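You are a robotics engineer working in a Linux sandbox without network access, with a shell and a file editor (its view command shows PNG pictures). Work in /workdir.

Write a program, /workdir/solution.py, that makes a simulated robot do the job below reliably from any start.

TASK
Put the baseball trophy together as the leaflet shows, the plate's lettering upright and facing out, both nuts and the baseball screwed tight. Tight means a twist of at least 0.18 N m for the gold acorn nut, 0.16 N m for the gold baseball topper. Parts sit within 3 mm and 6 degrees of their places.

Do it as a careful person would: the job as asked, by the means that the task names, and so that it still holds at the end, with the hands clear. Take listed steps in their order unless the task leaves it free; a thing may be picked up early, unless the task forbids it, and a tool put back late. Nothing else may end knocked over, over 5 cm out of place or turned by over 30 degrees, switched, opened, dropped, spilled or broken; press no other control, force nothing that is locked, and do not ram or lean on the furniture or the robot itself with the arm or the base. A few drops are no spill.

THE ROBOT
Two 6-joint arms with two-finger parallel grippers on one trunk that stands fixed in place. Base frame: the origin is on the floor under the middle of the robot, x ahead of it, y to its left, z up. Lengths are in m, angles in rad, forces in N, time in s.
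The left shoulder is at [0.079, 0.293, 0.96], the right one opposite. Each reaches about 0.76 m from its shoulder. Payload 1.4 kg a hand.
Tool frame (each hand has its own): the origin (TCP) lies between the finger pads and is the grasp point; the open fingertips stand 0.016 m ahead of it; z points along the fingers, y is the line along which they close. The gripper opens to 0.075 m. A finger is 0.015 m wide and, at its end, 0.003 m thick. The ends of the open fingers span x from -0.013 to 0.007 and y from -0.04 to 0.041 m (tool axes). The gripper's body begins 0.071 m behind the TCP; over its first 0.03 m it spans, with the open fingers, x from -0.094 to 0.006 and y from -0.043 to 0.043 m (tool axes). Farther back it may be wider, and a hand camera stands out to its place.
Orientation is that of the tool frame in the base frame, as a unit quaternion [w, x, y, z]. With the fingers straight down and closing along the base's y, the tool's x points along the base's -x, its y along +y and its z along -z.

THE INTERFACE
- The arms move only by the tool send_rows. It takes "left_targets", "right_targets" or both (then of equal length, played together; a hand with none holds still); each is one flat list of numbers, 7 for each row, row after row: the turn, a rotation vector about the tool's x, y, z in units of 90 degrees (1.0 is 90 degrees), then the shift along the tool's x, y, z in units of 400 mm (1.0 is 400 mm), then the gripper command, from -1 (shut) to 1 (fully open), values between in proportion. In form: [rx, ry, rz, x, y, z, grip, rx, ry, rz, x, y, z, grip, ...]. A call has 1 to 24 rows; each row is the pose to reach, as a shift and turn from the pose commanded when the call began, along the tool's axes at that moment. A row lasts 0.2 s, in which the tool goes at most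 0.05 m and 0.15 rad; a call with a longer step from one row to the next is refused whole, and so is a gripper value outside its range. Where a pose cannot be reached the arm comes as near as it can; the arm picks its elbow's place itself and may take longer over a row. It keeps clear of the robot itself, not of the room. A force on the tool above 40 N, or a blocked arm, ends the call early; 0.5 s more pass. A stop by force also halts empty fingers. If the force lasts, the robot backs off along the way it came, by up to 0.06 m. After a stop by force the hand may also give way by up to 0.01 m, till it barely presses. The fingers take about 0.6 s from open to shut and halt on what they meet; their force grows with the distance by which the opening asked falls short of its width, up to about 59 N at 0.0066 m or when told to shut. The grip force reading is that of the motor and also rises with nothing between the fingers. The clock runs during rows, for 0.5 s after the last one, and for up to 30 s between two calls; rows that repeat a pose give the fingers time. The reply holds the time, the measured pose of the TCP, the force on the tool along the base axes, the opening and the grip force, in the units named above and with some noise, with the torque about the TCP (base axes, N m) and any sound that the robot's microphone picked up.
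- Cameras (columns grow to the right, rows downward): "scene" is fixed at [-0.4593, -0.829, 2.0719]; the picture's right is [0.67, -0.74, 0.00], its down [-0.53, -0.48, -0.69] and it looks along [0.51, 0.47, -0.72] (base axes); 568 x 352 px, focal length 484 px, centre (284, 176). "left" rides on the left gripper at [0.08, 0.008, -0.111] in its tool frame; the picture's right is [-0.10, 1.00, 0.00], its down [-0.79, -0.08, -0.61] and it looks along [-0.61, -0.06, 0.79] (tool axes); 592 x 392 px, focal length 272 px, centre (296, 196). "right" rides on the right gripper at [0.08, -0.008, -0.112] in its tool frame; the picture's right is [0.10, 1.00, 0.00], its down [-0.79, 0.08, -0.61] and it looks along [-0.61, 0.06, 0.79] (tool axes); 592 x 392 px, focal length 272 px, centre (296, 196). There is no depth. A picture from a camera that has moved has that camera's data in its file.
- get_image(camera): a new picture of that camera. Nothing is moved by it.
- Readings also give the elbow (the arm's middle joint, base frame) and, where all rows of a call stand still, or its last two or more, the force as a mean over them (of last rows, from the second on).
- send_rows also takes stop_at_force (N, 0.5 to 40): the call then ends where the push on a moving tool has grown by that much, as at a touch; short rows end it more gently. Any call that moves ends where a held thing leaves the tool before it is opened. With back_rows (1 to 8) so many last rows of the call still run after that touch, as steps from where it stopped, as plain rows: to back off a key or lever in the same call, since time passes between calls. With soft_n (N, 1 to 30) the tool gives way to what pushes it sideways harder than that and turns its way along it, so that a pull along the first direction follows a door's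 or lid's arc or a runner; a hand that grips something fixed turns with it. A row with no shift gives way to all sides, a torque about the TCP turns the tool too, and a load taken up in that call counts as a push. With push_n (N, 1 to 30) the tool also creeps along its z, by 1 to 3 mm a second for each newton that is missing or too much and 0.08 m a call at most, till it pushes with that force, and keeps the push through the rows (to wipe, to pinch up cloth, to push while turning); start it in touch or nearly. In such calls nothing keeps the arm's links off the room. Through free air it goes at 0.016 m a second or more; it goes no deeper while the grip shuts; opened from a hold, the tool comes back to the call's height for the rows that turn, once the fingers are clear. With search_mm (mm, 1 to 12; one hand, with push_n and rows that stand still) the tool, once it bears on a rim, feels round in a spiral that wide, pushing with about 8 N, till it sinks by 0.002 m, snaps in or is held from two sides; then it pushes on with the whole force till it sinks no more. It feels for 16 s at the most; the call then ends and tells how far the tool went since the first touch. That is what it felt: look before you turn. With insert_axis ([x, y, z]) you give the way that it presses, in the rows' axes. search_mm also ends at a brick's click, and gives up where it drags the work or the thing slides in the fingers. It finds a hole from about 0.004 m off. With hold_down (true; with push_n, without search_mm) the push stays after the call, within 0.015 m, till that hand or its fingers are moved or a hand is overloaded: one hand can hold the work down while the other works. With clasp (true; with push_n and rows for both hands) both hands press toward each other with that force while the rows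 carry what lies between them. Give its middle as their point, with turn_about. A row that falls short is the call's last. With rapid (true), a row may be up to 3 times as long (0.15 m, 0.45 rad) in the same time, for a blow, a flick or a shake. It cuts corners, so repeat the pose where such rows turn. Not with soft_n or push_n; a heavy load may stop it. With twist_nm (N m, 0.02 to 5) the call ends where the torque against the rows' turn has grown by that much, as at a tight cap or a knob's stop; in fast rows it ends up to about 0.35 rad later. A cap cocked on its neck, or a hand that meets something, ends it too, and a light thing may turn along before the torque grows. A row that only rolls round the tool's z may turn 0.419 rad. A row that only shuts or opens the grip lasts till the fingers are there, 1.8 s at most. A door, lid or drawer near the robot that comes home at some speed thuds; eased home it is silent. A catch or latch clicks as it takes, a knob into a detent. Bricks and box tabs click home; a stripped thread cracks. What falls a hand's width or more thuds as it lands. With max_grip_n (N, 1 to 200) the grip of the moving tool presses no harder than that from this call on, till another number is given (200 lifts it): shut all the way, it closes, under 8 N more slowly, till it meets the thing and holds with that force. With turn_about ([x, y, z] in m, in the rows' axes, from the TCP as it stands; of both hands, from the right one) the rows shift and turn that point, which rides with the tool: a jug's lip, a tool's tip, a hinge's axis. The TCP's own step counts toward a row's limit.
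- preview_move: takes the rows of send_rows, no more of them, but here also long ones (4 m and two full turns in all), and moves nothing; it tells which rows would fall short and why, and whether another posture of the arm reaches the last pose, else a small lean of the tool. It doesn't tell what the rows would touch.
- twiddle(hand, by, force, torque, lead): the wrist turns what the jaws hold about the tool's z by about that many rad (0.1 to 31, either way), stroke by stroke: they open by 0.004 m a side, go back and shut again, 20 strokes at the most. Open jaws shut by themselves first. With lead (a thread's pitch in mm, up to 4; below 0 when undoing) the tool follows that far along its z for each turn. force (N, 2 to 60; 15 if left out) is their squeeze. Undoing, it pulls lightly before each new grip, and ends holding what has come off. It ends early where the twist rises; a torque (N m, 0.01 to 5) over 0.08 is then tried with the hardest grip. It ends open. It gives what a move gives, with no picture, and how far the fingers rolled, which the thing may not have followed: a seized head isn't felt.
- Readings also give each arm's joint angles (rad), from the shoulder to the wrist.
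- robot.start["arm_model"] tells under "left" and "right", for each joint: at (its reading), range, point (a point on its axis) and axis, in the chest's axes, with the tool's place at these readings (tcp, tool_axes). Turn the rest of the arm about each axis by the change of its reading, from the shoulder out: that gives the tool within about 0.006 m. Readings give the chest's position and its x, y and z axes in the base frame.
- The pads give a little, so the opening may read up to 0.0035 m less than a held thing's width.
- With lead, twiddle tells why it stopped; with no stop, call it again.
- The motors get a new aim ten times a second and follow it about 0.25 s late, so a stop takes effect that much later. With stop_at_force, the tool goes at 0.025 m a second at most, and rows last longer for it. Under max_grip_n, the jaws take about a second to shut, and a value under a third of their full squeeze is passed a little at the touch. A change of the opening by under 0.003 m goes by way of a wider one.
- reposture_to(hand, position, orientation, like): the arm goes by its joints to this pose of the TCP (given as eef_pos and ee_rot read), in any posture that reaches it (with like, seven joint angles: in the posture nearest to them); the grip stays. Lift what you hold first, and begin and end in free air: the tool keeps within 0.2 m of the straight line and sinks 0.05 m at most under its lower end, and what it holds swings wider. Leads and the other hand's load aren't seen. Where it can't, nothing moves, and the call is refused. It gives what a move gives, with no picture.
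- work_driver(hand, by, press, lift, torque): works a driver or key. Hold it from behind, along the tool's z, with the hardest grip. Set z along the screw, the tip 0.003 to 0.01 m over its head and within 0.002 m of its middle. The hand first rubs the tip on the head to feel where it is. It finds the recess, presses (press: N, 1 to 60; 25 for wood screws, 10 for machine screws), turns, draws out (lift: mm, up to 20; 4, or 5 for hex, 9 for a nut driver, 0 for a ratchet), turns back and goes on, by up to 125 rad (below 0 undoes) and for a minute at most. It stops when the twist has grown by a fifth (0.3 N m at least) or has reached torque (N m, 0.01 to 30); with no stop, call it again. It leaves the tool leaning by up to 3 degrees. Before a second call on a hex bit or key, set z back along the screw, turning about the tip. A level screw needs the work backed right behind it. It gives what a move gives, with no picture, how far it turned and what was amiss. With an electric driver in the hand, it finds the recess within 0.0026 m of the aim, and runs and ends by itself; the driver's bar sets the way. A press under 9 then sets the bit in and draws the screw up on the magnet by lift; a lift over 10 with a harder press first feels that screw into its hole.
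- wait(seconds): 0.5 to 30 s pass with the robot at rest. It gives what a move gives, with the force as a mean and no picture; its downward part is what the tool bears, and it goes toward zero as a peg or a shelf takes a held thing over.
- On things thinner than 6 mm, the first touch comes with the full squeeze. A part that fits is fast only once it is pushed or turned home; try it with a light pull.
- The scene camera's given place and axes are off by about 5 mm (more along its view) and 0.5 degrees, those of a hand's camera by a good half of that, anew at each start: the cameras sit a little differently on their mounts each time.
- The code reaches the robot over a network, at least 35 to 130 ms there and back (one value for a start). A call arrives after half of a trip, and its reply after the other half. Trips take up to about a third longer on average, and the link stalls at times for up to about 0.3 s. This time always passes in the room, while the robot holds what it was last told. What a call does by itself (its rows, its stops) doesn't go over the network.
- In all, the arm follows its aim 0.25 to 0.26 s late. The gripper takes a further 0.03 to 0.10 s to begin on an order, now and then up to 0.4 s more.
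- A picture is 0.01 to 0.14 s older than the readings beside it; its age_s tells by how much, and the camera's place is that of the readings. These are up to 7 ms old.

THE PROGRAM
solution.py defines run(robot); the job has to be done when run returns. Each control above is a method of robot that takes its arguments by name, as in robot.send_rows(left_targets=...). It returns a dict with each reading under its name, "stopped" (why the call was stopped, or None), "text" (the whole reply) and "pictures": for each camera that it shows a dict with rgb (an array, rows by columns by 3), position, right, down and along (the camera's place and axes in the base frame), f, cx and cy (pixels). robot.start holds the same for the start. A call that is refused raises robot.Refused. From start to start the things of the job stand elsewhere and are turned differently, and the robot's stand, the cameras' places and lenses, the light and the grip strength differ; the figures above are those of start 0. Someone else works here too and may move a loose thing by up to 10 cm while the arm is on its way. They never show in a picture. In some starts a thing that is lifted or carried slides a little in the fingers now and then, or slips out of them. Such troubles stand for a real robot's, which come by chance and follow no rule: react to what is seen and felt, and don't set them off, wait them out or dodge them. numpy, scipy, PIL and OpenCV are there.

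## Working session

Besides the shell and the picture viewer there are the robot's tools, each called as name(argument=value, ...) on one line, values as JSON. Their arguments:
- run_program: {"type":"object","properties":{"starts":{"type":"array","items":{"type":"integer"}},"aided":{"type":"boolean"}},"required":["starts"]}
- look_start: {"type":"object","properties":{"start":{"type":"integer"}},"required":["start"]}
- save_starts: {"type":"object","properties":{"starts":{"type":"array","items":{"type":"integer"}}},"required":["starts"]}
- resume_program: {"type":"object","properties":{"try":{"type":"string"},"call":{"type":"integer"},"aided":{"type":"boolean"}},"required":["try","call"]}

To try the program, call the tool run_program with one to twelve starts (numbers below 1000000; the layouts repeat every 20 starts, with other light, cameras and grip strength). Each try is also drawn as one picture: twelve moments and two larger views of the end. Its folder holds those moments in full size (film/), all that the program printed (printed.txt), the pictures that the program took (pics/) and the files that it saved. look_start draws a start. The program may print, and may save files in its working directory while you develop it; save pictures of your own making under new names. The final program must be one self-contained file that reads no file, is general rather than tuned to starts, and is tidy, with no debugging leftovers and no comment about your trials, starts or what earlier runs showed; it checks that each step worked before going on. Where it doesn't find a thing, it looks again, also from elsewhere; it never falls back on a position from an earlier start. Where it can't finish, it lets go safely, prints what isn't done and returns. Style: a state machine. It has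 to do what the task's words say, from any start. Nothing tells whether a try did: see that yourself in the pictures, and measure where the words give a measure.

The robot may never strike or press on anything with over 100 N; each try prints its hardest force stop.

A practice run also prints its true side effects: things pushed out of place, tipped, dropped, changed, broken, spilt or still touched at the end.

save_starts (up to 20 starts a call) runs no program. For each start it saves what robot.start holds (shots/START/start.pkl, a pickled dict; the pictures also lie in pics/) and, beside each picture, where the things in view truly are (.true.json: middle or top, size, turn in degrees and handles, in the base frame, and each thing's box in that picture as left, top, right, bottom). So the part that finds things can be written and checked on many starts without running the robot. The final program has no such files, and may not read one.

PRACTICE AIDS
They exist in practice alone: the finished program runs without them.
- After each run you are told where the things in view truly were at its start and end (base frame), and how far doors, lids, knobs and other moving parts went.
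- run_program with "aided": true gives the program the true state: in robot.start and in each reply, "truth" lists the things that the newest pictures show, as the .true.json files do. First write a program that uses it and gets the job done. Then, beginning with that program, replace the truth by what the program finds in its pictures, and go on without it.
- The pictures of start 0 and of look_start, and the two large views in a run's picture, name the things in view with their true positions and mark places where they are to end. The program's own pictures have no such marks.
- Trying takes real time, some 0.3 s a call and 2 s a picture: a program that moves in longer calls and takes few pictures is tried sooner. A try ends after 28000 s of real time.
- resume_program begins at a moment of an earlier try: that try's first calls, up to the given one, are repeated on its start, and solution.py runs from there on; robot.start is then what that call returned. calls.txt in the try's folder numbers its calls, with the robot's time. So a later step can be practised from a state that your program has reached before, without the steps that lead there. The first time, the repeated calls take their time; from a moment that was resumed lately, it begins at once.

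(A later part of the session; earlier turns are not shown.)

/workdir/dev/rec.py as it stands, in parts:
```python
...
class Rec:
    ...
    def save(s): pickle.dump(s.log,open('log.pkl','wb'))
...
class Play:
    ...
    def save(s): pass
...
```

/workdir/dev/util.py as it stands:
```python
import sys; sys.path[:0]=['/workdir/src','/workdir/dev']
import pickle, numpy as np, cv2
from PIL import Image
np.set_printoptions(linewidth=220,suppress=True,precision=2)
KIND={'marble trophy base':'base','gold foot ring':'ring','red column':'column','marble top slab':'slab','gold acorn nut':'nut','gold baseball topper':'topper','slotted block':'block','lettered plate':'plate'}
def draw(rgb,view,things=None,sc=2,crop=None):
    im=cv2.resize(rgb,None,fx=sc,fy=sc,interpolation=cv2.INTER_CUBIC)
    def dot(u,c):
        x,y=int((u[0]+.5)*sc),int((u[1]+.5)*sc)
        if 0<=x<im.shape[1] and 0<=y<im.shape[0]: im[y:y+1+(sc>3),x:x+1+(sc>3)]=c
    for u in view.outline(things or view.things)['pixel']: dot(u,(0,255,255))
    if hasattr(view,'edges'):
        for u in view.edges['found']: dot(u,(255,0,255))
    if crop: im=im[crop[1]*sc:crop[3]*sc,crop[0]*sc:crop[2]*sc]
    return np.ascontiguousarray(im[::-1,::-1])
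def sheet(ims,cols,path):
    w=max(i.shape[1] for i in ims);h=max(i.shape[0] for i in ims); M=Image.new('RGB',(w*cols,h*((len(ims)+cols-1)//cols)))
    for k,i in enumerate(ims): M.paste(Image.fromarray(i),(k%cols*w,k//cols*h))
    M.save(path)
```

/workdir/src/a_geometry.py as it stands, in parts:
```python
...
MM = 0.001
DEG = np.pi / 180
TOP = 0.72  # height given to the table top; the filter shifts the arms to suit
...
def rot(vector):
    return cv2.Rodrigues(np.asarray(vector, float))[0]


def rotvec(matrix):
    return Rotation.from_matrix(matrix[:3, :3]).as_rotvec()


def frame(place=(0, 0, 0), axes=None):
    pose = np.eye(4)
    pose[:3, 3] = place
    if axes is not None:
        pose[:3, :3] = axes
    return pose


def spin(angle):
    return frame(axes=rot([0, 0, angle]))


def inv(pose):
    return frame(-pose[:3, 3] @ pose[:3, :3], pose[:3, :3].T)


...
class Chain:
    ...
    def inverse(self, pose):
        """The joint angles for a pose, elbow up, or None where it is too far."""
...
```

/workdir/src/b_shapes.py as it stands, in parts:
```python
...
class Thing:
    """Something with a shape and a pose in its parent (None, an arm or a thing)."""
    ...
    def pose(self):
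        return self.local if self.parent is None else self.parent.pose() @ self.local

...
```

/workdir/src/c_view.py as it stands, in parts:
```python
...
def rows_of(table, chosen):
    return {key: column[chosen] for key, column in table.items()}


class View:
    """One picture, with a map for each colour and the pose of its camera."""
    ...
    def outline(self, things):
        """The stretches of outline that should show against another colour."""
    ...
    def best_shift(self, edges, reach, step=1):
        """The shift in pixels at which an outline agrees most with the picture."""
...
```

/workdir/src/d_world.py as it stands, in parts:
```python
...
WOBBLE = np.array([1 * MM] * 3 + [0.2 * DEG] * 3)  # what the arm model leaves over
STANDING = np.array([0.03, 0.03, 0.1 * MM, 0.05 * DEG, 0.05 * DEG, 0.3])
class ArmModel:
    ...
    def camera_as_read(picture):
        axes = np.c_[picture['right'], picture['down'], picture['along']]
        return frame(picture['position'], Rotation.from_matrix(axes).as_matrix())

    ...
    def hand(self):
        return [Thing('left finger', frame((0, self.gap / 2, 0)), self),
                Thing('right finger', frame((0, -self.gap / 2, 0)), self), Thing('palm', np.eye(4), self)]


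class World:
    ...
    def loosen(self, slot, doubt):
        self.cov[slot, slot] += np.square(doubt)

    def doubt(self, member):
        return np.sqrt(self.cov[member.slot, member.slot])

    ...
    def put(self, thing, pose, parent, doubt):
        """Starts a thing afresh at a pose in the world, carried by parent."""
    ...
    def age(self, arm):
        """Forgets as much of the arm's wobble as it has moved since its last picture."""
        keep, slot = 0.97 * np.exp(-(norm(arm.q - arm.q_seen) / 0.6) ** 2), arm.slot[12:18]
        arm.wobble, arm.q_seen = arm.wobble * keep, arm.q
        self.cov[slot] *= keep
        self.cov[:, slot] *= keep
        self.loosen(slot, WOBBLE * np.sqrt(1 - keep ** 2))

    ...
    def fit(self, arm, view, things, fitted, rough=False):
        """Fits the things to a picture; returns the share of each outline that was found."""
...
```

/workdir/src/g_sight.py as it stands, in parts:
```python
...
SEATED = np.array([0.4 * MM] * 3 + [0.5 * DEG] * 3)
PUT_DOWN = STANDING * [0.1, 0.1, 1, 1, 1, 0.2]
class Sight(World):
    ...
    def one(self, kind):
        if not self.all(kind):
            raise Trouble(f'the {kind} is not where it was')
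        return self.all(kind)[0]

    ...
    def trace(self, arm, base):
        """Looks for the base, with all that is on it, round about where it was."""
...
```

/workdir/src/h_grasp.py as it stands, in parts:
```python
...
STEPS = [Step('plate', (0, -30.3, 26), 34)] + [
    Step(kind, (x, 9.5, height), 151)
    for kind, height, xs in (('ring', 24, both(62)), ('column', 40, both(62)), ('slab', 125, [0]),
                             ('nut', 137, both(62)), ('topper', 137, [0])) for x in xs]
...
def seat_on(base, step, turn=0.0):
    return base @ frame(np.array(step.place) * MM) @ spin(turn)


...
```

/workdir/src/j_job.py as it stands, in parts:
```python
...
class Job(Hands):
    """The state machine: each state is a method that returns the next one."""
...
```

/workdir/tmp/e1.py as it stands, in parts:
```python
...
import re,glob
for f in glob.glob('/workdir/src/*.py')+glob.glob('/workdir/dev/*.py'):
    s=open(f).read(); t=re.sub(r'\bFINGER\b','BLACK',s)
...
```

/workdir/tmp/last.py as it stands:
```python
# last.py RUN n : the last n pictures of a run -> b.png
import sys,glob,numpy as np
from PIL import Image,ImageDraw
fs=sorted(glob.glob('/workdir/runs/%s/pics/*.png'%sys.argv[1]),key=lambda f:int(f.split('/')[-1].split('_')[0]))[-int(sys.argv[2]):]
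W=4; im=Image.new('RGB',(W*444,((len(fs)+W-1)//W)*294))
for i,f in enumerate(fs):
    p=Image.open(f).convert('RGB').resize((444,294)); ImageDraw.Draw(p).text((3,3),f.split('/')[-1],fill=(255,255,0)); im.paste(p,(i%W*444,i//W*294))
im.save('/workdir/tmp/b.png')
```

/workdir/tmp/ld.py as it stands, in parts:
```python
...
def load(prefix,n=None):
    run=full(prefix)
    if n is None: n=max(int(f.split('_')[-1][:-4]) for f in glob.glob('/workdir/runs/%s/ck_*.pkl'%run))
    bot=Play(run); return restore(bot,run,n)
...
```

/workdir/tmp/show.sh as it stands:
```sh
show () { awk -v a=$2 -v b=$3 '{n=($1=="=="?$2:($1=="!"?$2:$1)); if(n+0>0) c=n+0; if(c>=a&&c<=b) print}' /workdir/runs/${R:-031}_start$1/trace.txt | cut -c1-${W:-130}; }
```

View /workdir/tmp/b.png

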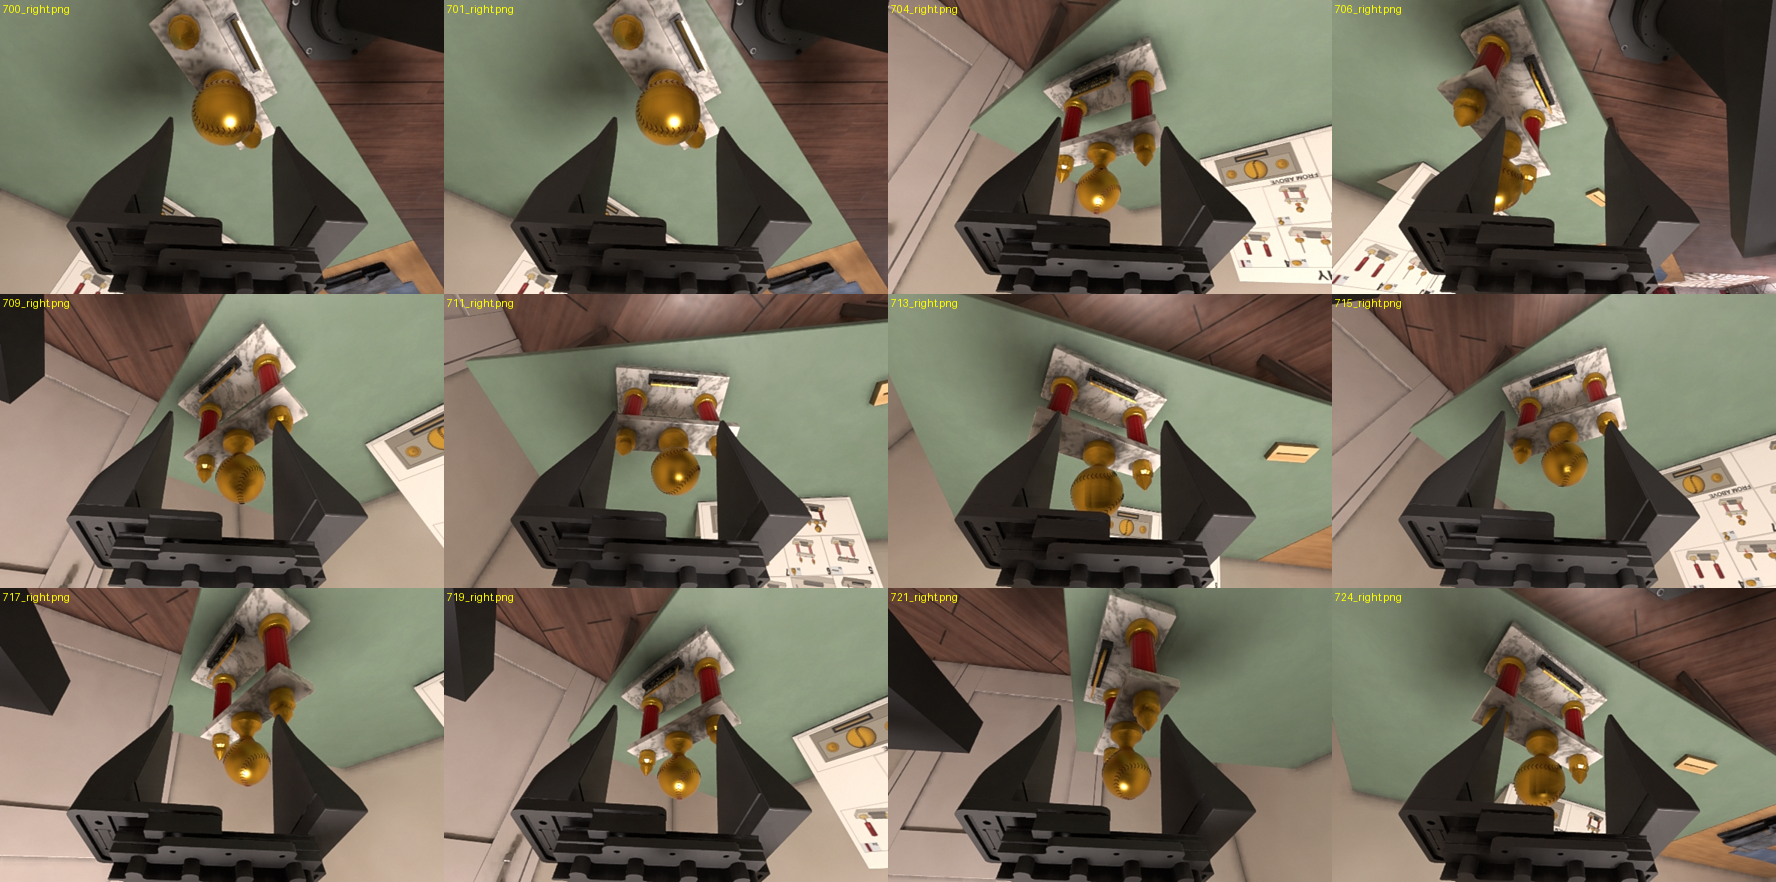

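save_starts(starts=[107])

```text
shots/107: start.pkl, pics/000_scene.true.json, pics/000_right.true.json, pics/000_left.true.json
```

```bash
cd /workdir; cat runs/043_start107/pics/721_right.json; echo; ls shots/107 shots/107/pics; python - <<'E'
import json,glob
for f in glob.glob('/workdir/shots/107/pics/*scene*.true.json'):
    for t in json.load(open(f)) if isinstance(json.load(open(f)),list) else json.load(open(f)).values():
        print(str(t)[:400]); 
        break
E
for r in runs/03[58]_* runs/042_*; do echo -n "$(basename $r | cut -c1-3,10-): "; awk '/^== .* inspect/{f=1} f&&/over plate/{l=$0} END{print l}' $r/trace.txt; done
```

```text
{"position": [0.3976, -0.1236, 1.0035], "right": [0.9984, 0.0045, -0.0557], "down": [0.0489, -0.5544, 0.8308], "along": [-0.0271, -0.8321, -0.5538], "f": 271.9, "cx": 296.0, "cy": 196.0, "age_s": 0.023}
shots/107:
pics
start.pkl

shots/107/pics:
000_left.json
000_left.png
000_left.true.json
000_right.json
000_right.png
000_right.true.json
000_scene.json
000_scene.png
000_scene.true.json
0.0
03512: 
03513: 
03522: 
03524: 
03525: 
03534: 
03842:    over plate [-0.2  0.5 -0.3] lean 0.4
03843:    over plate [0.3 0.7 0.4] lean 1.1
03844:    over plate [-0.6 -0.6 -0.4] lean 0.5
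03845:    over plate [ 0.1 -0.2  0.3] lean 1.0
03846:    over plate [-0.1  0.1  0.2] lean 0.9
03848:    over plate [ 0.1 -0.  -0.1] lean 0.6
03849:    over plate [ 0.1  0.5 -1.4] lean 1.9
03855:    over plate [ 0.1  0.1 -0.1] lean 0.4
03856:    over plate [-0.6  0.1 -0.5] lean 0.7
03857: 
03858:    over plate [0.1 0.5 0.1] lean 0.9
03859:    over plate [ 0.2 -0.2 -0.1] lean 0.8
04260:    over plate [ 0.3 -0.4 -0.2] lean 0.3
04261:    over plate [ 0.1 -0.8 -1. ] lean 1.1
04262:    over plate [ 0.6  0.9 -0.2] lean 0.4
04265:    over plate [-0.3 -0.5  0.8] lean 1.4
04267:    over plate [ 0.2  0.1 -0.4] lean 0.5
04270:    over plate [ 0.1 -0.3  0. ] lean 1.9
04271:    over plate [-0.  -1.1 -0.1] lean 0.6
04272:    over plate [0.4 1.2 2.7] lean 2.7
04273:    over plate [ 0.2 -0.3 -1. ] lean 1.2
04274:    over plate [-0.3  0.5  0.1] lean 0.5
04277:    over plate [-0.  -1.5 -0.2] lean 0.4
04297:    over plate [-0.3 -0.1 -1.4] lean 1.0
```

```bash
cd /workdir/tmp; cat > t45.py <<'E'
# t45.py RUN START n  bx by turn : fits the plate to the last n pictures of an unaided run
import sys,glob,json,pickle; sys.path.insert(0,'/workdir/src')
from j_job import *
from PIL import Image
run,st,n=sys.argv[1],sys.argv[2],int(sys.argv[3]); bx,by,turn=map(float,sys.argv[4:7])
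class R: Refused=Trouble
R.start=pickle.load(open('/workdir/shots/%s/start.pkl'%st,'rb'))
J=Job(R); W=J.world
base=Thing('base'); W.put(base,frame((bx,by,TOP))@spin(turn*DEG),None,STANDING*[.01,.01,1,1,1,.01])
for s in STEPS: W.put(Thing(s.kind),seat_on(base.pose(),s),base,SEATED*(8 if s.kind=='plate' else 2))
pl=W.one('plate')
fs=sorted(glob.glob('/workdir/runs/%s/pics/*.png'%run),key=lambda f:int(f.split('/')[-1].split('_')[0]))[-n:]
for rep in range(2):
  for f in fs[::-1]:
    p=json.load(open(f[:-3]+'json')); p['rgb']=np.array(Image.open(f).convert('RGB'))
    arm=J.arms['left' in f]; arm.q=arm.chain.inverse(arm.camera_as_read(p)@inv(arm.given_mount))
    v=View(p); W.age(arm); W.loosen(arm.slot[12:18],WOBBLE*3)
    if rep==0 and f==fs[-1]: pass
    sh=W.fit(arm,v,W.things+arm.hand(),W.things if rep else [t for t in W.things if t is not pl],rough=True)
    if rep: print(f.split('/')[-1],'base %.2f plate %.2f'%(sh.get(base,-1),sh.get(pl,-1)),np.round((pl.local[:3,3]*1000-STEPS[0].place),1),np.round(rotvec(pl.local)/DEG,1),np.round(W.doubt(pl)/([MM]*3+[DEG]*3),1))
E
python t45.py 043_start107 107 10 0.404 -0.335 -103
```

```text
724_right.png base 0.84 plate 0.61 [ 0.5 -2.5 -1.3] [2.8 0.5 0.3] [2.2 2.2 3.  3.1 2.8 1.4]
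721_right.png base 0.81 plate 0.73 [1.  0.1 1.4] [8.3 0.4 0. ] [1.8 0.8 1.2 0.9 2.2 0.9]
719_right.png base 0.71 plate 0.86 [ 1.   0.8 -0.7] [ 8.7 -0.   0.5] [1.  0.6 0.9 0.8 1.4 0.6]
717_right.png base 0.83 plate 0.74 [ 0.9  0.8 -0.7] [ 8.6 -0.   0.4] [0.9 0.5 0.8 0.7 1.3 0.6]
715_right.png base 0.81 plate 0.81 [ 0.9  0.8 -0.7] [8.5 0.1 0.4] [0.9 0.5 0.8 0.7 1.3 0.6]
713_right.png base 0.86 plate 0.46 [ 0.9  0.8 -0.7] [8.5 0.3 0.5] [0.9 0.5 0.8 0.7 1.2 0.6]
711_right.png base 0.90 plate 0.00 [ 0.8  0.8 -0.7] [8.5 0.3 0.5] [0.9 0.5 0.8 0.7 1.2 0.6]
709_right.png base 0.90 plate 0.54 [ 0.6  1.  -1. ] [8.6 0.4 0.7] [0.8 0.4 0.8 0.6 1.2 0.5]
706_right.png base 0.74 plate -1.00 [ 0.6  0.8 -0.9] [8.4 0.4 0.6] [0.8 0.3 0.7 0.6 1.2 0.5]
704_right.png base 0.78 plate 0.90 [ 0.6  0.9 -1.3] [8.3 0.5 0.7] [0.7 0.3 0.6 0.6 1.  0.4]
```

```bash
cd /workdir/tmp; cat ld.py; python - <<'E'
import pickle,sys
sys.path.insert(0,'/workdir/dev')
L=pickle.load(open('/workdir/runs/042_start72/log.pkl','rb'))
print(type(L),len(L))
x=L if isinstance(L,list) else L
import numpy as np
for e in (x[::-1] if isinstance(x,list) else []):
    r=e[-1] if isinstance(e,(tuple,list)) else e
    if isinstance(r,dict) and r.get('truth'):
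        for t in r['truth']:
            if 'plate' in t['name'] or 'base' in t['name']: print(t)
        break
E
cat /workdir/dev/rec.py | head -50; grep -n "get_image" /workdir/runs/043_start107/calls.txt | awk '{printf "%s@%d ",$1,$2}' | sed 's/[0-9]*://g' | cut -c1-1500
```

```text
import sys,os,glob; sys.path.insert(0,'/workdir/dev')
from tracing import *
def full(prefix): return os.path.basename(min(glob.glob('/workdir/runs/%s*'%prefix),key=len))
def load(prefix,n=None):
    run=full(prefix)
    if n is None: n=max(int(f.split('_')[-1][:-4]) for f in glob.glob('/workdir/runs/%s/ck_*.pkl'%run))
    bot=Play(run); return restore(bot,run,n)
def states(prefix,lo=0,hi=10**9):
    """Yields (bot, job) at each checkpoint of a run, the bot set to replay from there."""
    run=full(prefix)
    ns=sorted(int(f.split('_')[-1][:-4]) for f in glob.glob('/workdir/runs/%s/ck_*.pkl'%run)); bot=Play(run)
    for n,nxt in zip(ns,ns[1:]+[10**9]):
        if nxt>lo and n<=hi:
            job=restore(bot,run,n); bot.n0=ns[0]; bot.k=n-ns[0]; bot.stop=min(nxt,hi); yield bot,job
def replay(bot,job):
    import contextlib
    with contextlib.redirect_stdout(open(os.devnull,'w')):
        try:
            while job.state: job.advance()
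        except (End,Trouble) as e: return e
def centre(T):
    p=apply(T.pose(),CORNERS[T.kind]); return (p.min(0)+p.max(0))/2
def report(prefix,n=None):
    job=load(prefix,n); run=full(prefix); bot=Play(run); seen={}
    first=min(int(f.split('_')[-1][:-4]) for f in glob.glob('/workdir/runs/%s/ck_*.pkl'%run))
    for T in job.world.things:
        print(T.kind,np.round(centre(T),3),'yaw %.0f lean %.0f'%(heading(T.pose())/DEG,lean(T.pose())/DEG),getattr(T.parent,'kind',getattr(T.parent,'side','')),'doubted'*bool(T.doubted))
    return job
<class 'list'> 652
{'name': 'lettered plate', 'centre': [0.31, -0.158, 0.766], 'size': [0.07, 0.003, 0.04], 'yaw': -98.0, 'tilt': 0, 'foot_top_z': [0.746, 0.786]}
{'name': 'gold baseball topper', 'centre': [0.349, -0.162, 0.9], 'size': [0.054, 0.054, 0.087], 'yaw': -11.0, 'tilt': 0, 'foot_top_z': [0.857, 0.944]}
"""Recording / replaying robot wrappers."""
from util import *
import copy
def pack(r):
    r=dict(r)
    if r.get('pictures'):
        r['pictures']={c:dict(p,rgb=cv2.imencode('.png',p['rgb'],[cv2.IMWRITE_PNG_COMPRESSION,1])[1]) for c,p in r['pictures'].items()}
    return r
def unpack(r):
    r=dict(r)
    if r.get('pictures'): r['pictures']={c:dict(p,rgb=cv2.imdecode(p['rgb'],1)) for c,p in r['pictures'].items()}
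    return r
class Rec:
    n0=0
    def __init__(s,robot): s.robot=robot; s.start=robot.start; s.Refused=robot.Refused; s.log=[('start',{},pack(robot.start))]; s.truth=robot.start.get('truth',[]); s.last=robot.start
    def __getattr__(s,name):
        def call(**a):
            try: r=getattr(s.robot,name)(**a)
            except s.Refused as e: s.log.append((name,a,{'refused':str(e)})); print('REFUSED',name,e); raise
            s.log.append((name,a,pack(r))); s.truth=r.get('truth',s.truth); s.last=r
            extra={k:v for k,v in r.items() if not k.startswith(('left_','right_','chest','time_s','text','stops so','pictures','truth','stopped','arm_model','taken')) and 'allow a turn' not in k}
            if extra or r.get('stopped'): print('  !',s.n,name,r.get('stopped'),extra)
            return r
        return call
    @property
    def n(s): return len(s.log)-1+s.n0
    def save(s): pickle.dump(s.log,open('log.pkl','wb'))
class End(BaseException): pass
class Play:
    n0=0
    n=property(lambda s:s.k+s.n0)
    def save(s): pass
    class Refused(Exception): pass
    def __init__(s,run,stop=10**9):
        s.log=pickle.load(open('/workdir/runs/%s/log.pkl'%run,'rb')); s.start=s.last=unpack(s.log[0][2]); s.k=0; s.stop=stop; s.truth=s.start.get('truth',[])
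    def __getattr__(s,name):
        def call(**a):
            s.k+=1
            if s.k>=len(s.log) or s.n>s.stop: raise End('end of log')
            n,b,r=s.log[s.k]
            if n!=name: raise End('diverged at %d: %s vs %s'%(s.n,name,n))
            if 'refused' in r: raise s.Refused(r['refused'])
            s.truth=r.get('truth',s.truth); s.last=unpack(r); return s.last
        return call
5@8 7@12 9@15 11@19 13@21 17@29 19@32 21@35 23@38 25@41 29@53 31@55 36@62 38@65 43@71 45@77 47@79 53@88 55@91 60@98 63@106 65@108 71@117 73@119 75@121 77@123 79@126 81@128 83@130 85@132 87@134 89@137 91@139 95@144 98@154 100@155 104@160 106@162 109@171 113@177 116@182 118@184 122@190 124@192 128@197 131@206 133@212 135@213 141@222 143@227 147@233 149@236 153@242 155@249 157@251 162@258 164@263 169@269 174@286 176@288 183@299 185@302 190@309 192@316 194@318 201@328 203@333 208@339 214@356 216@357 223@368 226@375 230@382 232@384 236@390 238@396 240@398 247@408 249@413 253@420 255@422 257@424 261@431 263@436 265@438 272@449 274@454 277@459 279@461 283@468 285@473 287@474 293@483 295@488 299@495 301@497 305@502 307@509 309@511 316@523 318@529 323@535 325@539 327@541 333@550 335@555 339@561 343@567 346@571 348@573 353@583 356@594 358@596 365@616 372@639 379@662 386@685 393@707 400@728 407@749 414@771 421@792 433@815 437@826 439@827 445@836 447@840 452@847 458@864 460@866 466@874 469@882 472@886 474@888 479@898 482@908 484@911 491@931 498@953 505@976 512@998 519@1019 526@1042 533@1066 540@1088 547@1110 559@1133 561@1137 563@1139 568@1146 570@1150 573@1154 575@1156 580@1166 583@1176 585@1179 592@1200 599@1221 606@1243 613@1264 620@1285 627@1305 639@1322 640@1322 643@1329 645@1335 648@1342 650@1346 652@1348 654@1352 656@1355 658@1358 660@1361 663@1368 
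```

```bash
cd /workdir/tmp; cat > t46.py <<'E'
# t46.py PREFIX.. : the true tilt of the plate (and of other parts at the end) through aided runs
import pickle,sys,glob,re,os
sys.path.insert(0,'/workdir/dev')
for p in sys.argv[1:]:
  for d in sorted(glob.glob('/workdir/runs/%s*'%p)):
    if not os.path.exists(d+'/log.pkl'): continue
    L=pickle.load(open(d+'/log.pkl','rb')); out=[]; last=None; others={}
    n0=min([int(f.split('_')[-1][:-4]) for f in glob.glob(d+'/ck_*')] or [0])
    st=[(int(l.split()[1]),l.split()[2]+(l.split()[3][:2] if 'fetch' in l else '')) for l in open(d+'/trace.txt') if l.startswith('== ')]
    for n,(name,a,r) in enumerate(L):
        for t in r.get('truth') or []:
            if t['name']=='lettered plate':
                if t['tilt']!=last and 0.76<t['centre'][2]<0.768: out.append('%d%s:%s'%(n+n0,([s for k,s in st if k<n+n0] or [''])[-1][:7],t['tilt'])); last=t['tilt']
            elif t['centre'][2]>0.745 and 'jeans' not in t['name'] and 'leaf' not in t['name']: others[t['name'][-6:]]=t['tilt']
    print(d.split('/')[-1],' '.join(out),{k:v for k,v in others.items() if v})
E
python t46.py 031 034 035 038 042
```

```text
031_start11 142mount:0 377tighten:1 378tighten:0 384tighten:1 385tighten:0 398tighten:1 399tighten:0 405tighten:1 406tighten:0 412tighten:1 413tighten:0 419tighten:1 420tighten:0 530tighten:1 532tighten:0 537tighten:1 538tighten:0 603tighten:1 604tighten:0 625tighten:1 626tighten:0 645tighten:1 648tighten:0 {}
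031_start12 117release:0 557tighten:1 558tighten:0 564tighten:1 565tighten:0 571tighten:1 572tighten:0 578tighten:1 579tighten:0 {}
031_start13 133mount:1 136release:0 620tighten:1 621tighten:0 {}
031_start20 123mount:0 563tighten:1 568tighten:0 569tighten:1 570tighten:0 571tighten:1 572tighten:0 573tighten:1 575tighten:0 576tighten:1 582tighten:0 596tighten:1 598tighten:0 599tighten:1 601tighten:0 685tighten:1 686tighten:0 692tighten:1 693tighten:0 699tighten:1 700tighten:0 706tighten:1 707tighten:0 713tighten:1 714tighten:0 720tighten:1 721tighten:0 726tighten:1 730tighten:0 {}
031_start21 162release:0 662tighten:1 663tighten:0 {}
031_start22 315mount:2 316release:0 846mount:1 847release:0 857tighten:1 858tighten:0 878tighten:1 879tighten:0 {}
031_start24 111mount:0 551tighten:1 552tighten:0 592tighten:1 597tighten:0 {}
031_start25 305mount:1 316mount:0 436mount:1 439release:0 {}
031_start26 87mount:1 90release:0 595tighten:1 596tighten:0 {}
031_start30 115mount:0 {}
031_start34 146mount:0 {}
031_start7 172mount:0 648tighten:1 649tighten:0 {}
034_start12 95release:0 {}
034_start13  {}
034_start22 88release:0 {}
034_start24 107release:0 {}
034_start25 625mount:4 746release:0 {}
034_start34 81release:0 {}
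035_start12 174mount:1 175release:0 {}
035_start13 112mount:0 {}
035_start22 540mount:2 541release:0 {}
035_start24 114mount:1 117release:0 {}
035_start25 159mount:1 162release:0 {}
035_start34 136mount:0 {}
038_start42 201mount:1 202release:0 660tighten:1 661tighten:0 674tighten:1 675tighten:0 681tighten:1 682tighten:0 688tighten:1 689tighten:0 695tighten:1 696tighten:0 {}
038_start43 279release:0 822tighten:1 825tighten:0 {}
038_start44 100mount:0 554tighten:1 555tighten:0 568tighten:1 569tighten:0 575tighten:1 576tighten:0 582tighten:1 583tighten:0 589tighten:1 590tighten:0 {}
038_start45 86mount:0 466tighten:1 467tighten:0 511mount:1 512release:0 549tighten:1 550tighten:0 {}
038_start46 126mount:1 129release:0 601tighten:1 603tighten:0 {}
038_start48 114mount:0 {}
038_start49 106mount:1 108mount:0 666tighten:1 669tighten:0 {}
038_start55 163mount:1 165release:0 614tighten:1 617tighten:0 618tighten:1 619tighten:0 620tighten:1 624tighten:0 {}
038_start56 73mount:0 482mount:1 483release:0 493tighten:1 494tighten:0 {}
038_start57 161release:0 {}
038_start58 92mount:0 587tighten:1 588tighten:0 594tighten:1 595tighten:0 608tighten:1 609tighten:0 615tighten:1 616tighten:0 622tighten:1 623tighten:0 {}
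038_start59 126mount:0 594tighten:1 595tighten:0 601tighten:1 602tighten:0 622tighten:1 623tighten:0 {}
042_start60 141mount:1 144release:0 {}
042_start61 171mount:2 172release:0 689tighten:1 690tighten:0 695tighten:1 696tighten:0 {}
042_start62 92mount:1 95release:0 521tighten:1 522tighten:0 549tighten:1 550tighten:0 {}
042_start65 89mount:0 464tighten:1 470tighten:0 511mount:1 512release:0 {}
042_start67 239mount:1 242release:0 723tighten:1 726tighten:0 727tighten:1 728tighten:0 {}
042_start70 135mount:0 439tighten:1 440tighten:0 642tighten:1 643tighten:0 {}
042_start71 126mount:1 129release:0 411tighten:1 413tighten:0 {}
042_start72 154mount:0 590tighten:1 591tighten:0 597tighten:1 598tighten:0 618tighten:1 619tighten:0 {}
042_start73 211mount:1 212release:0 733tighten:1 734tighten:0 740tighten:1 741tighten:0 747tighten:1 748tighten:0 754tighten:1 755tighten:0 761tighten:1 762tighten:0 768tighten:1 769tighten:0 {}
042_start74 89mount:1 92release:0 {}
042_start77 130mount:1 131release:0 {}
042_start97 95mount:1 98release:0 590tighten:1 591tighten:0 604tighten:1 605tighten:0 655tighten:1 656tighten:0 696tighten:1 704tighten:0 {}
```

```bash
cd /workdir/tmp; cat > t47.py <<'E'
# t47.py RUN START bx by turn from : which lean of the plate agrees with each picture of an unaided run
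import sys,glob,json,pickle; sys.path.insert(0,'/workdir/src')
from j_job import *
from PIL import Image
run,st=sys.argv[1:3]; bx,by,turn=map(float,sys.argv[3:6]); lo=int(sys.argv[6])
class R: Refused=Trouble
R.start=pickle.load(open('/workdir/shots/%s/start.pkl'%st,'rb'))
J=Job(R); W=J.world
base=Thing('base'); W.put(base,frame((bx,by,TOP))@spin(turn*DEG),None,STANDING*[.01,.01,1,1,1,.01])
for s in STEPS: W.put(Thing(s.kind),seat_on(base.pose(),s),base,SEATED*2)
pl=W.one('plate'); W.things.remove(pl)
fs=sorted(glob.glob('/workdir/runs/%s/pics/*right.png'%run),key=lambda f:int(f.split('/')[-1].split('_')[0]))
for f in fs[::-1]:
    n=int(f.split('/')[-1].split('_')[0])
    if n<lo: break
    p=json.load(open(f[:-3]+'json')); p['rgb']=np.array(Image.open(f).convert('RGB'))
    arm=J.arms[0]; arm.q=arm.chain.inverse(arm.camera_as_read(p)@inv(arm.given_mount))
    try: v=View(p)
    except Trouble: continue
    W.age(arm); W.loosen(arm.slot[12:18],WOBBLE*2); W.loosen(base.slot,PUT_DOWN*[.2,.2,0,0,0,.1])
    for k in [k for k,c in eval(sys.argv[7]).items() if n<c]:
        W.things=[t for t in W.things if t.kind!=k]
    sh=W.fit(arm,v,W.things+arm.hand(),W.things,rough=True)
    if sh.get(base,0)<0.5: continue
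    sc=[]
    for a in (-8.5,0,8.5):
        pl.local=frame(np.array(STEPS[0].place)*MM,rot([a*DEG,0,0])); T=W.things+[pl]+arm.hand(); e=v.outline(T); e=rows_of(e,e['thing']==len(W.things))
        sc.append(v.best_shift(e,2)[1] if len(e['pixel'])>15 else -1)
    if max(sc)>0: print(n,'%.2f'%sh[base],np.round(sc,2),'<0>'[int(np.argmax(sc))],end=' | ')
E
python t47.py 043_start107 107 0.404 -0.335 -103 150 "dict(topper=630,nut=400,slab=360,column=300,ring=220)"
```

```text
724 0.78 [0.   0.05 0.31] > | 721 0.76 [ 0.11 -1.    0.74] > | 719 0.64 [-1.   -1.    0.83] > | 717 0.76 [0.15 0.19 0.7 ] > | 715 0.71 [0.   0.   0.51] > | 713 0.82 [0.   0.   0.46] > | 711 0.76 [0.  0.  0.2] > | 709 0.81 [0.   0.   0.55] > | 706 0.65 [ 0.07  0.09 -1.  ] 0 | 704 0.70 [-1.    0.    0.76] > | 633 0.69 [0.   0.75 0.  ] 0 | 617 0.54 [ 0.    0.86 -1.  ] 0 | 527 0.57 [0.   0.85 0.  ] 0 | 525 0.54 [0.   0.77 0.  ] 0 | 522 0.55 [0.02 0.79 0.  ] 0 | 485 0.73 [ 0.44  0.64 -1.  ] 0 | 393 0.80 [0.   0.84 0.  ] 0 | 391 0.77 [0.   0.88 0.  ] 0 | 388 0.78 [0.   0.88 0.  ] 0 | 384 0.76 [0.   0.86 0.  ] 0 | 380 0.81 [0.   0.88 0.  ] 0 | 348 0.53 [0.   0.74 0.  ] 0 | 344 0.54 [0.   0.87 0.  ] 0 | 342 0.54 [0.   0.78 0.  ] 0 | 337 0.53 [0.   0.79 0.  ] 0 | 325 0.66 [0.   0.83 0.  ] 0 | 320 0.59 [0.   0.48 0.  ] 0 | 301 0.80 [0.   0.82 0.04] 0 | 297 0.80 [0.   0.92 0.  ] 0 | 277 0.88 [0.15 1.   0.27] 0 | 274 0.76 [0.   0.84 0.  ] 0 | 270 0.74 [0.   0.79 0.  ] 0 | 268 0.76 [0.  0.7 0. ] 0 | 264 0.71 [0.   0.74 0.  ] 0 | 183 0.82 [0.   0.87 0.1 ] 0 | 178 0.77 [0.   0.87 0.  ] 0 | 176 0.77 [0.   0.96 0.  ] 0 | 171 0.76 [0.   0.97 0.  ] 0 | 158 0.73 [ 0.    0.36 -1.  ] 0 | 154 0.75 [0.28 0.81 0.  ] 0 | 150 0.79 [0.14 0.78 0.  ] 0 | 
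```

```bash
cd /workdir; python tmp/last.py 043_start107 22; python - <<'E'
from PIL import Image
im=Image.open('/workdir/tmp/b.png'); im.crop((0,0,1776,882)).save('/workdir/tmp/b.png')
E
sed -n 572,641p runs/043_start107/calls.txt | awk '{printf "%s:%s:%s ", $1,$2,substr($4,1,4)}'
```

```text
572:1154.5:send 573:1154.5:get_ 574:1156.4:send 575:1156.5:get_ 576:1157.8:send 577:1163.4:send 578:1164.8:send 579:1166.3:send 580:1166.4:get_ 581:1172.1:send 582:1176.5:send 583:1176.6:get_ 584:1179.0:send 585:1179.0:get_ 586:1180.7:send 587:1187.3:send 588:1190.8:send 589:1192.6:send 590:1198.2:send 591:1200.2:send 592:1200.2:get_ 593:1201.8:send 594:1209.2:send 595:1212.8:send 596:1214.2:send 597:1219.6:send 598:1221.6:send 599:1221.6:get_ 600:1223.7:send 601:1230.7:send 602:1234.3:send 603:1235.7:send 604:1241.1:send 605:1243.1:send 606:1243.1:get_ 607:1244.7:send 608:1252.1:send 609:1255.7:send 610:1257.0:send 611:1262.7:send 612:1264.6:send 613:1264.7:get_ 614:1266.3:send 615:1273.3:send 616:1276.9:send 617:1278.3:send 618:1283.7:send 619:1285.7:send 620:1285.7:get_ 621:1287.4:send 622:1293.2:send 623:1296.7:send 624:1298.1:send 625:1303.6:send 626:1305.6:send 627:1305.7:get_ 628:1307.2:send 629:1312.7:send 630:1313.5:repo 631:1314.5:send 632:1315.4:send 633:1316.4:send 634:1317.4:send 635:1318.3:send 636:1319.3:send 637:1320.7:send 638:1322.3:send 639:1322.3:get_ 640:1322.6:get_ 641:1328.6:send 
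```

View /workdir/tmp/b.png

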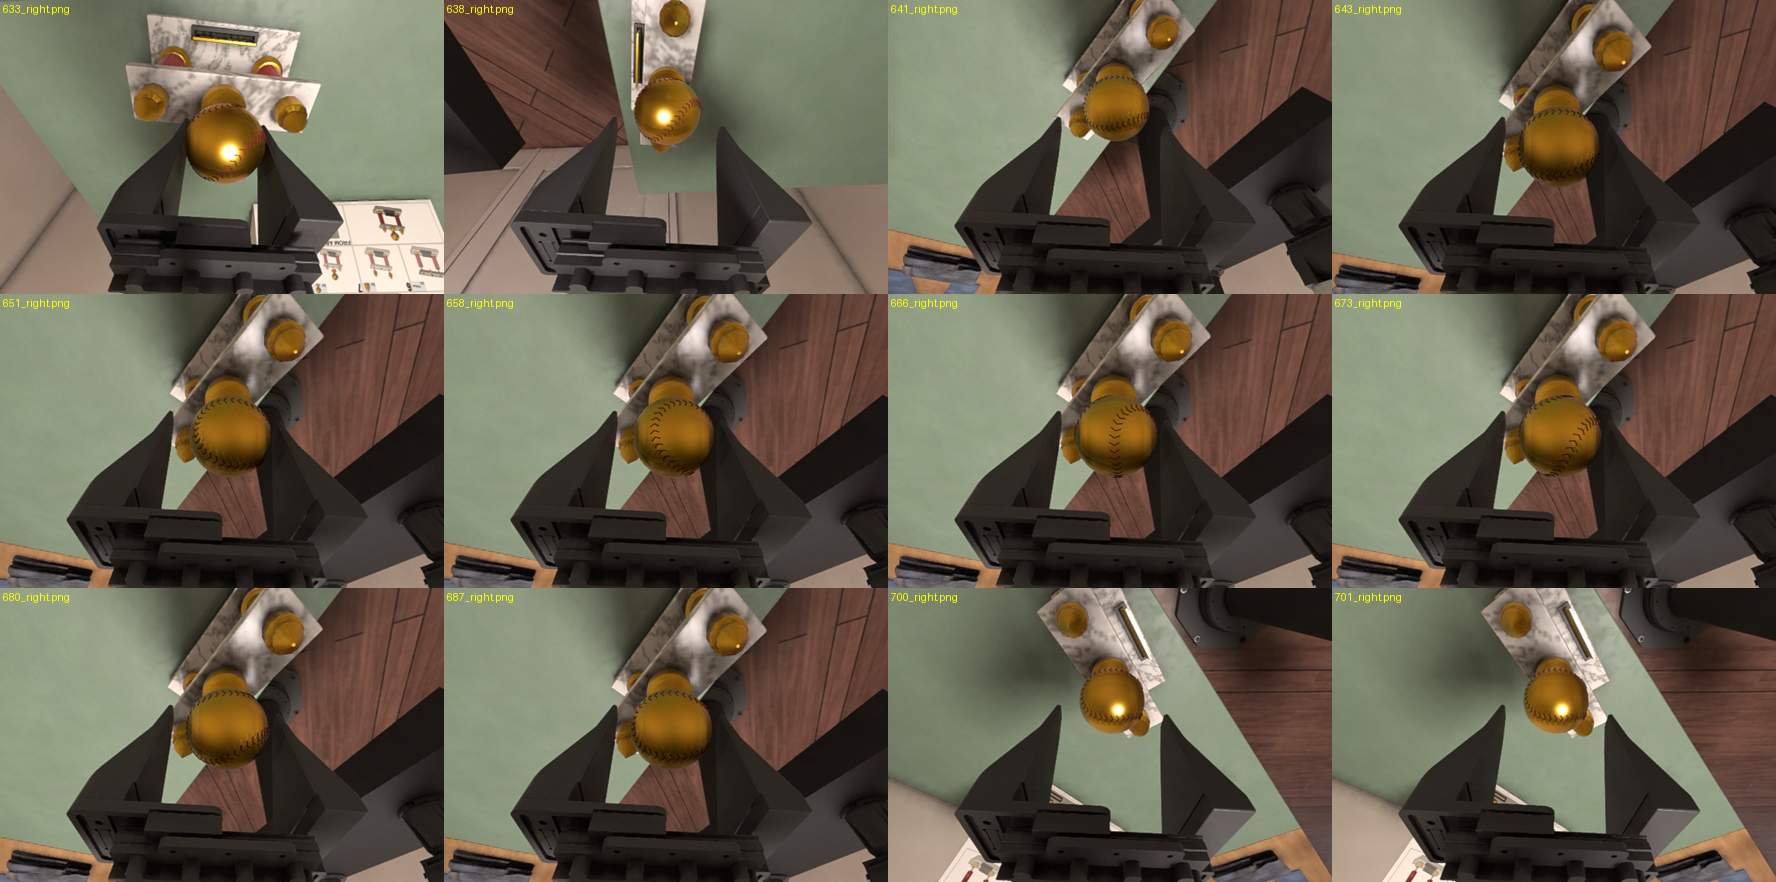

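```bash
cd /workdir; cat tmp/t29.py; python tmp/t29.py 042; source tmp/show.sh; awk '/^== .* tighten/{c++} c==3' runs/042_start73/trace.txt | grep -v "over\|look" | cut -c1-120 | head -60
```

```text
from ld import *
import re
vec=lambda l,k=1:np.array(l.split('[')[k].split(']')[0].split(),float)
for r in sorted(sum((glob.glob('/workdir/runs/%s_*/trace.txt'%p) for p in sys.argv[1:]),[])):
    L=[l for l in open(r).read().split('\n') if not l.startswith('   over')]; heads=[i for i,l in enumerate(L) if l.startswith('== ')]; out=[]
    for i,j in zip(heads,heads[1:]):
        if L[i].split()[2]=='tighten':
            g=[k for k in range(i,j) if 'grip gap' in L[k] and ' look ' in L[k-1]]
            st=[vec(next(L[m] for m in range(k,i,-1) if ' follow ' in L[m]))[:2] for k in g]
            en=[vec(L[k+1])[:2] for k in g if ' follow ' in L[k+1]]; F=[norm(vec(L[k+1],4)[:2]) for k in g if ' follow ' in L[k+1]]
            out.append('%s%d st%s en%s F%.0f g%.0f'%(L[g[0]-1].split()[2],len(g),np.round(np.median(st,0)).astype(int),np.round(np.median(en,0)).astype(int) if en else '',max(F+[0]),min(float(L[k].split()[3]) for k in g)))
    print(r.split('/')[3][4:],' | '.join(out))
start60 r10 st[0 1] en[ 3 -4] F4 g25 | r10 st[-1  1] en[ 2 -7] F7 g25 | r7 st[-1  1] en[ 2 -4] F3 g52
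start61 r10 st[-1  0] en[-2  3] F9 g25 | r9 st[0 1] en[0 1] F5 g25 | r7 st[0 1] en[-1  4] F4 g52
start62 l10 st[0 1] en[0 0] F3 g25 | r10 st[-2  1] en[1 1] F7 g25 | l7 st[0 1] en[ 0 -1] F4 g52
start65 r10 st[0 0] en[ 3 -3] F6 g25 | r10 st[0 2] en[ 1 -4] F5 g25 | r7 st[-1  1] en[ 4 -5] F4 g51
start67 r10 st[0 1] en[-2  2] F5 g25 | r10 st[0 0] en[0 1] F4 g25 | r7 st[0 1] en[-1  2] F4 g52
start70 r10 st[-2  1] en[ 4 -1] F7 g25 | r10 st[0 1] en[ 4 -4] F6 g25 | r7 st[0 0] en[2 0] F6 g52
start71 r10 st[ 0 -1] en[0 3] F9 g25 | r10 st[0 1] en[0 1] F6 g25 | r7 st[0 2] en[-1  4] F5 g52
start72 r10 st[-1  1] en[ 3 -4] F4 g25 | r10 st[-1  1] en[ 1 -5] F4 g25 | r7 st[-1  2] en[ 3 -4] F2 g52
start73 r10 st[-1  1] en[ 0 -2] F9 g25 | r10 st[-1  1] en[ 1 -7] F7 g25 | r7 st[0 1] en[ 2 -2] F4 g52
start74 r10 st[-1  1] en[ 3 -2] F7 g25 | r10 st[-1  0] en[ 3 -4] F5 g25 | r7 st[0 1] en[ 2 -1] F6 g52
start77 r10 st[-1  0] en[2 2] F6 g25 | r10 st[0 1] en[1 1] F4 g25 | r7 st[0 0] en[1 3] F7 g52
start97 r10 st[0 0] en[0 2] F6 g25 | r10 st[0 1] en[0 1] F4 g25 | r7 st[0 0] en[0 3] F3 g52
== 725 tighten
727 follow r err [-1.4  0.7 -0. ] [0.3 0.3 0.2] trim [0 0 0 0 0 0] F [3. 2. 1.]
729 follow r err [ 0.   0.2 -1. ] [-0.3  0.1 -0.2] trim [0 0 0 0 0 0] F [-0. -1.  2.]
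731 grip gap 51.8 49.7
733 follow r err [ 1.8 -0.2 -2.8] [ 0.3 -0.2  0.3] trim [0 0 0 0 0 0] F [ 2.  1. -1.]
   swing -1.68 M 0.06
734 grip gap 74.7 0.0
736 follow r err [-0.2  1.2 -1.3] [ 0.4  0.3 -0.1] trim [0 0 0 0 0 0] F [3. 3. 1.]
   swing 2.05 M -0.05
738 grip gap 52.1 50.0
740 follow r err [ 2.  -3.2 -1.4] [ 0.  -0.1  0.1] trim [0 0 0 0 0 0] F [4. 1. 1.]
   swing -1.68 M 0.04
741 grip gap 74.9 0.1
743 follow r err [-0.3  0.4 -1.5] [ 0.3  0.4 -0.1] trim [0 0 0 0 0 0] F [ 4.  2. -1.]
   swing 2.05 M -0.02
745 grip gap 52.1 49.8
747 follow r err [ 1.5 -2.4 -1.3] [ 0.2 -0.3  0.3] trim [0 0 0 0 0 0] F [2. 1. 0.]
   swing -1.68 M 0.08
748 grip gap 74.8 0.1
750 follow r err [-0.9  0.8 -1.9] [0.2 0.4 0. ] trim [0 0 0 0 0 0] F [3. 1. 1.]
   swing 2.05 M -0.02
752 grip gap 52.3 50.1
754 follow r err [ 1.6 -0.9 -1.6] [ 0.1 -0.1  0.6] trim [0 0 0 0 0 0] F [3. 0. 1.]
   swing -1.68 M 0.07
755 grip gap 74.8 0.1
757 follow r err [-0.7  0.6 -1. ] [0.4 0.3 0.1] trim [0 0 0 0 0 0] F [1. 1. 1.]
   swing 2.05 M -0.03
759 grip gap 52.2 49.9
761 follow r err [ 0.8  0.4 -1.6] [ 0.2 -0.2  0.6] trim [0 0 0 0 0 0] F [2. 0. 1.]
   swing -1.68 M 0.09
762 grip gap 75.0 0.1
764 follow r err [-0.8  2.3 -1.2] [ 0.3  0.4 -0.2] trim [0 0 0 0 0 0] F [3. 2. 1.]
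   swing 2.05 M 0.00
766 grip gap 52.0 50.4
768 follow r err [ 1.3 -2.5 -2.1] [-0.  -0.4  0.5] trim [0 0 0 0 0 0] F [3. 0. 0.]
   swing -1.68 M 0.07
769 grip gap 75.1 0.0
771 follow r err [ 0.4  1.4 -0.5] [ 0.6  0.2 -0.2] trim [0 0 0 0 0 0] F [3. 2. 0.]
   swing 2.05 M -0.06
773 grip gap 52.5 49.8
  ! 774 send_rows stopped in row 15 (right hand): the torque grew by the amount asked; the commanded pose is now the mea
776 follow r err [-1.2 -0.5 -0.2] [-0.2  0.2  1.2] trim [0 0 0 0 0 0] F [-6. -1.  0.]
   swing 0.65 M 0.26
777 follow r err [-1.4 -0.5 -0.1] [-0.2  0.6  1.7] trim [0 0 0 0 0 0] F [-6. -2. -0.]
   swing 0.61 M 0.27
778 follow r err [-1.4 -0.7 -0.1] [-0.4  0.5  1.7] trim [0 0 0 0 0 0] F [-6. -2.  1.]
   swing 0.57 M 0.32
779 follow r err [-1.6 -0.8 -0.2] [-0.5  0.4  2.1] trim [0 0 0 0 0 0] F [-5. -1.  0.]
   swing 0.53 M 0.38
780 follow r err [-1.8 -0.6 -0.4] [-0.6  0.3  2.5] trim [0 0 0 0 0 0] F [-5. -1. -0.]
   swing 0.49 M 0.31
781 follow r err [-1.4 -0.7 -0.4] [-0.4  0.4  3. ] trim [0 0 0 0 0 0] F [1. 1. 1.]
   swing 0.45 M 0.55
783 grip gap 75.0 0.1
784 follow r err [-1.7  0.   0.4] [-0.   0.   0.3] trim [0 0 0 0 0 0] F [-4. -2. -2.]
== 785 choose
== 785 inspect
788 follow r err [-0.8  1.7  0.8] [-0.2 -0.   0.2] trim [0 0 0 0 0 0] F [0. 0. 2.]
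790 follow r err [-1.2 -0.5 -0.8] [-0.1  0.4 -0.1] trim [0 0 0 0 0 0] F [-2. -0. -1.]
792 follow r err [ 0.5 -1.5 -1.4] [-0.   0.1 -0.1] trim [0 0 0 0 0 0] F [ 2. -2.  2.]
```

```bash
cd /workdir; cat > solution.py <<'E'
def run(robot):
    r=robot.get_image(camera='right')
    print([(t['name'],t['tilt'],t['centre']) for t in r['truth'] if 'plate' in t['name'] or 'base' in t['name']], r['right_finger_gap'])
E
```

```text
(no output)
```

resume_program(try="043_start107", call=624, aided=true)

```text
start 107: the program crashed; ended at 1255 s after 1 calls; force stops 1, the hardest at 40 N; side effects: tr ring2 on the floor; tr nut1 on the floor; tr ball on the floor; picture: runs/045_start107/film.png
truly, at the start (base frame, m): lettered plate middle [0.459, 0.089, 0.744], turned -83.0 degrees; gold foot ring middle [0.692, 0.106, 0.728], turned 55.0 degrees; red column middle [0.643, 0.063, 0.762], turned -106.0 degrees; gold foot ring middle [0.489, -0.218, 0.728], turned 66.0 degrees; red column middle [0.408, -0.137, 0.762], turned -156.0 degrees; marble top slab middle [0.427, -0.361, 0.733], turned 63.0 degrees; gold acorn nut middle [0.454, 0.221, 0.74], turned -33.0 degrees; gold acorn nut middle [0.634, -0.348, 0.74], turned -77.0 degrees; gold baseball topper middle [0.409, -0.026, 0.763], turned 96.0 degrees; slotted block middle [0.459, 0.089, 0.726], turned -83.0 degrees; marble trophy base middle [0.575, -0.092, 0.796], turned -93.0 degrees
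truly, at the end (base frame, m): lettered plate middle [0.386, -0.211, 0.765], turned 144.0 degrees; gold foot ring middle [0.339, -0.216, 0.75], turned -141.0 degrees; red column middle [0.477, -0.405, 0.734], turned 40.0 degrees; gold foot ring middle [0.234, -0.161, 0.008], turned -75.0 degrees; red column middle [0.507, -0.286, 0.734], turned -102.0 degrees; marble top slab middle [0.455, -0.34, 0.748], turned 80.0 degrees; gold acorn nut middle [-0.149, -0.956, 0.014], turned 134.0 degrees; gold acorn nut middle [0.646, -0.351, 0.74], turned -69.0 degrees; gold baseball topper middle [-0.069, -0.325, 0.043], turned -57.0 degrees; marble trophy base middle [0.369, -0.236, 0.795], turned 144.0 degrees
Traceback (most recent call last):
  File "solution.py", line 3, in run
    print([(t['name'],t['tilt'],t['centre']) for t in r['truth'] if 'plate' in t['name'] or 'base' in t['name']], r['right_finger_gap'])
                                                                                                                  ~^^^^^^^^^^^^^^^^^^^^
KeyError: 'right_finger_gap'
```

```bash
cd /workdir; cat > solution.py <<'E'
def run(robot):
    robot.get_image(camera='right')
E
```

```text
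(no output)
```

resume_program(try="043_start107", call=624)

```text
start 107: the program ran to its end; ended at 1255 s after 1 calls; force stops 0; side effects: tr ring2 on the floor; tr nut1 on the floor; tr ball on the floor; picture: runs/046_start107/film.png
truly, at the start (base frame, m): lettered plate middle [0.459, 0.089, 0.744], turned -83.0 degrees; gold foot ring middle [0.692, 0.106, 0.728], turned 55.0 degrees; red column middle [0.643, 0.063, 0.762], turned -106.0 degrees; gold foot ring middle [0.489, -0.218, 0.728], turned 66.0 degrees; red column middle [0.408, -0.137, 0.762], turned -156.0 degrees; marble top slab middle [0.427, -0.361, 0.733], turned 63.0 degrees; gold acorn nut middle [0.454, 0.221, 0.74], turned -33.0 degrees; gold acorn nut middle [0.634, -0.348, 0.74], turned -77.0 degrees; gold baseball topper middle [0.409, -0.026, 0.763], turned 96.0 degrees; slotted block middle [0.459, 0.089, 0.726], turned -83.0 degrees; marble trophy base middle [0.575, -0.092, 0.796], turned -93.0 degrees
truly, at the end (base frame, m): lettered plate middle [0.386, -0.211, 0.765], turned 144.0 degrees; gold foot ring middle [0.339, -0.216, 0.75], turned -141.0 degrees; red column middle [0.477, -0.405, 0.734], turned 40.0 degrees; gold foot ring middle [0.234, -0.161, 0.008], turned -75.0 degrees; red column middle [0.507, -0.286, 0.734], turned -102.0 degrees; marble top slab middle [0.455, -0.34, 0.748], turned 80.0 degrees; gold acorn nut middle [-0.149, -0.956, 0.014], turned 134.0 degrees; gold acorn nut middle [0.646, -0.351, 0.74], turned -69.0 degrees; gold baseball topper middle [-0.069, -0.325, 0.043], turned -57.0 degrees; marble trophy base middle [0.369, -0.236, 0.795], turned 144.0 degrees
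```

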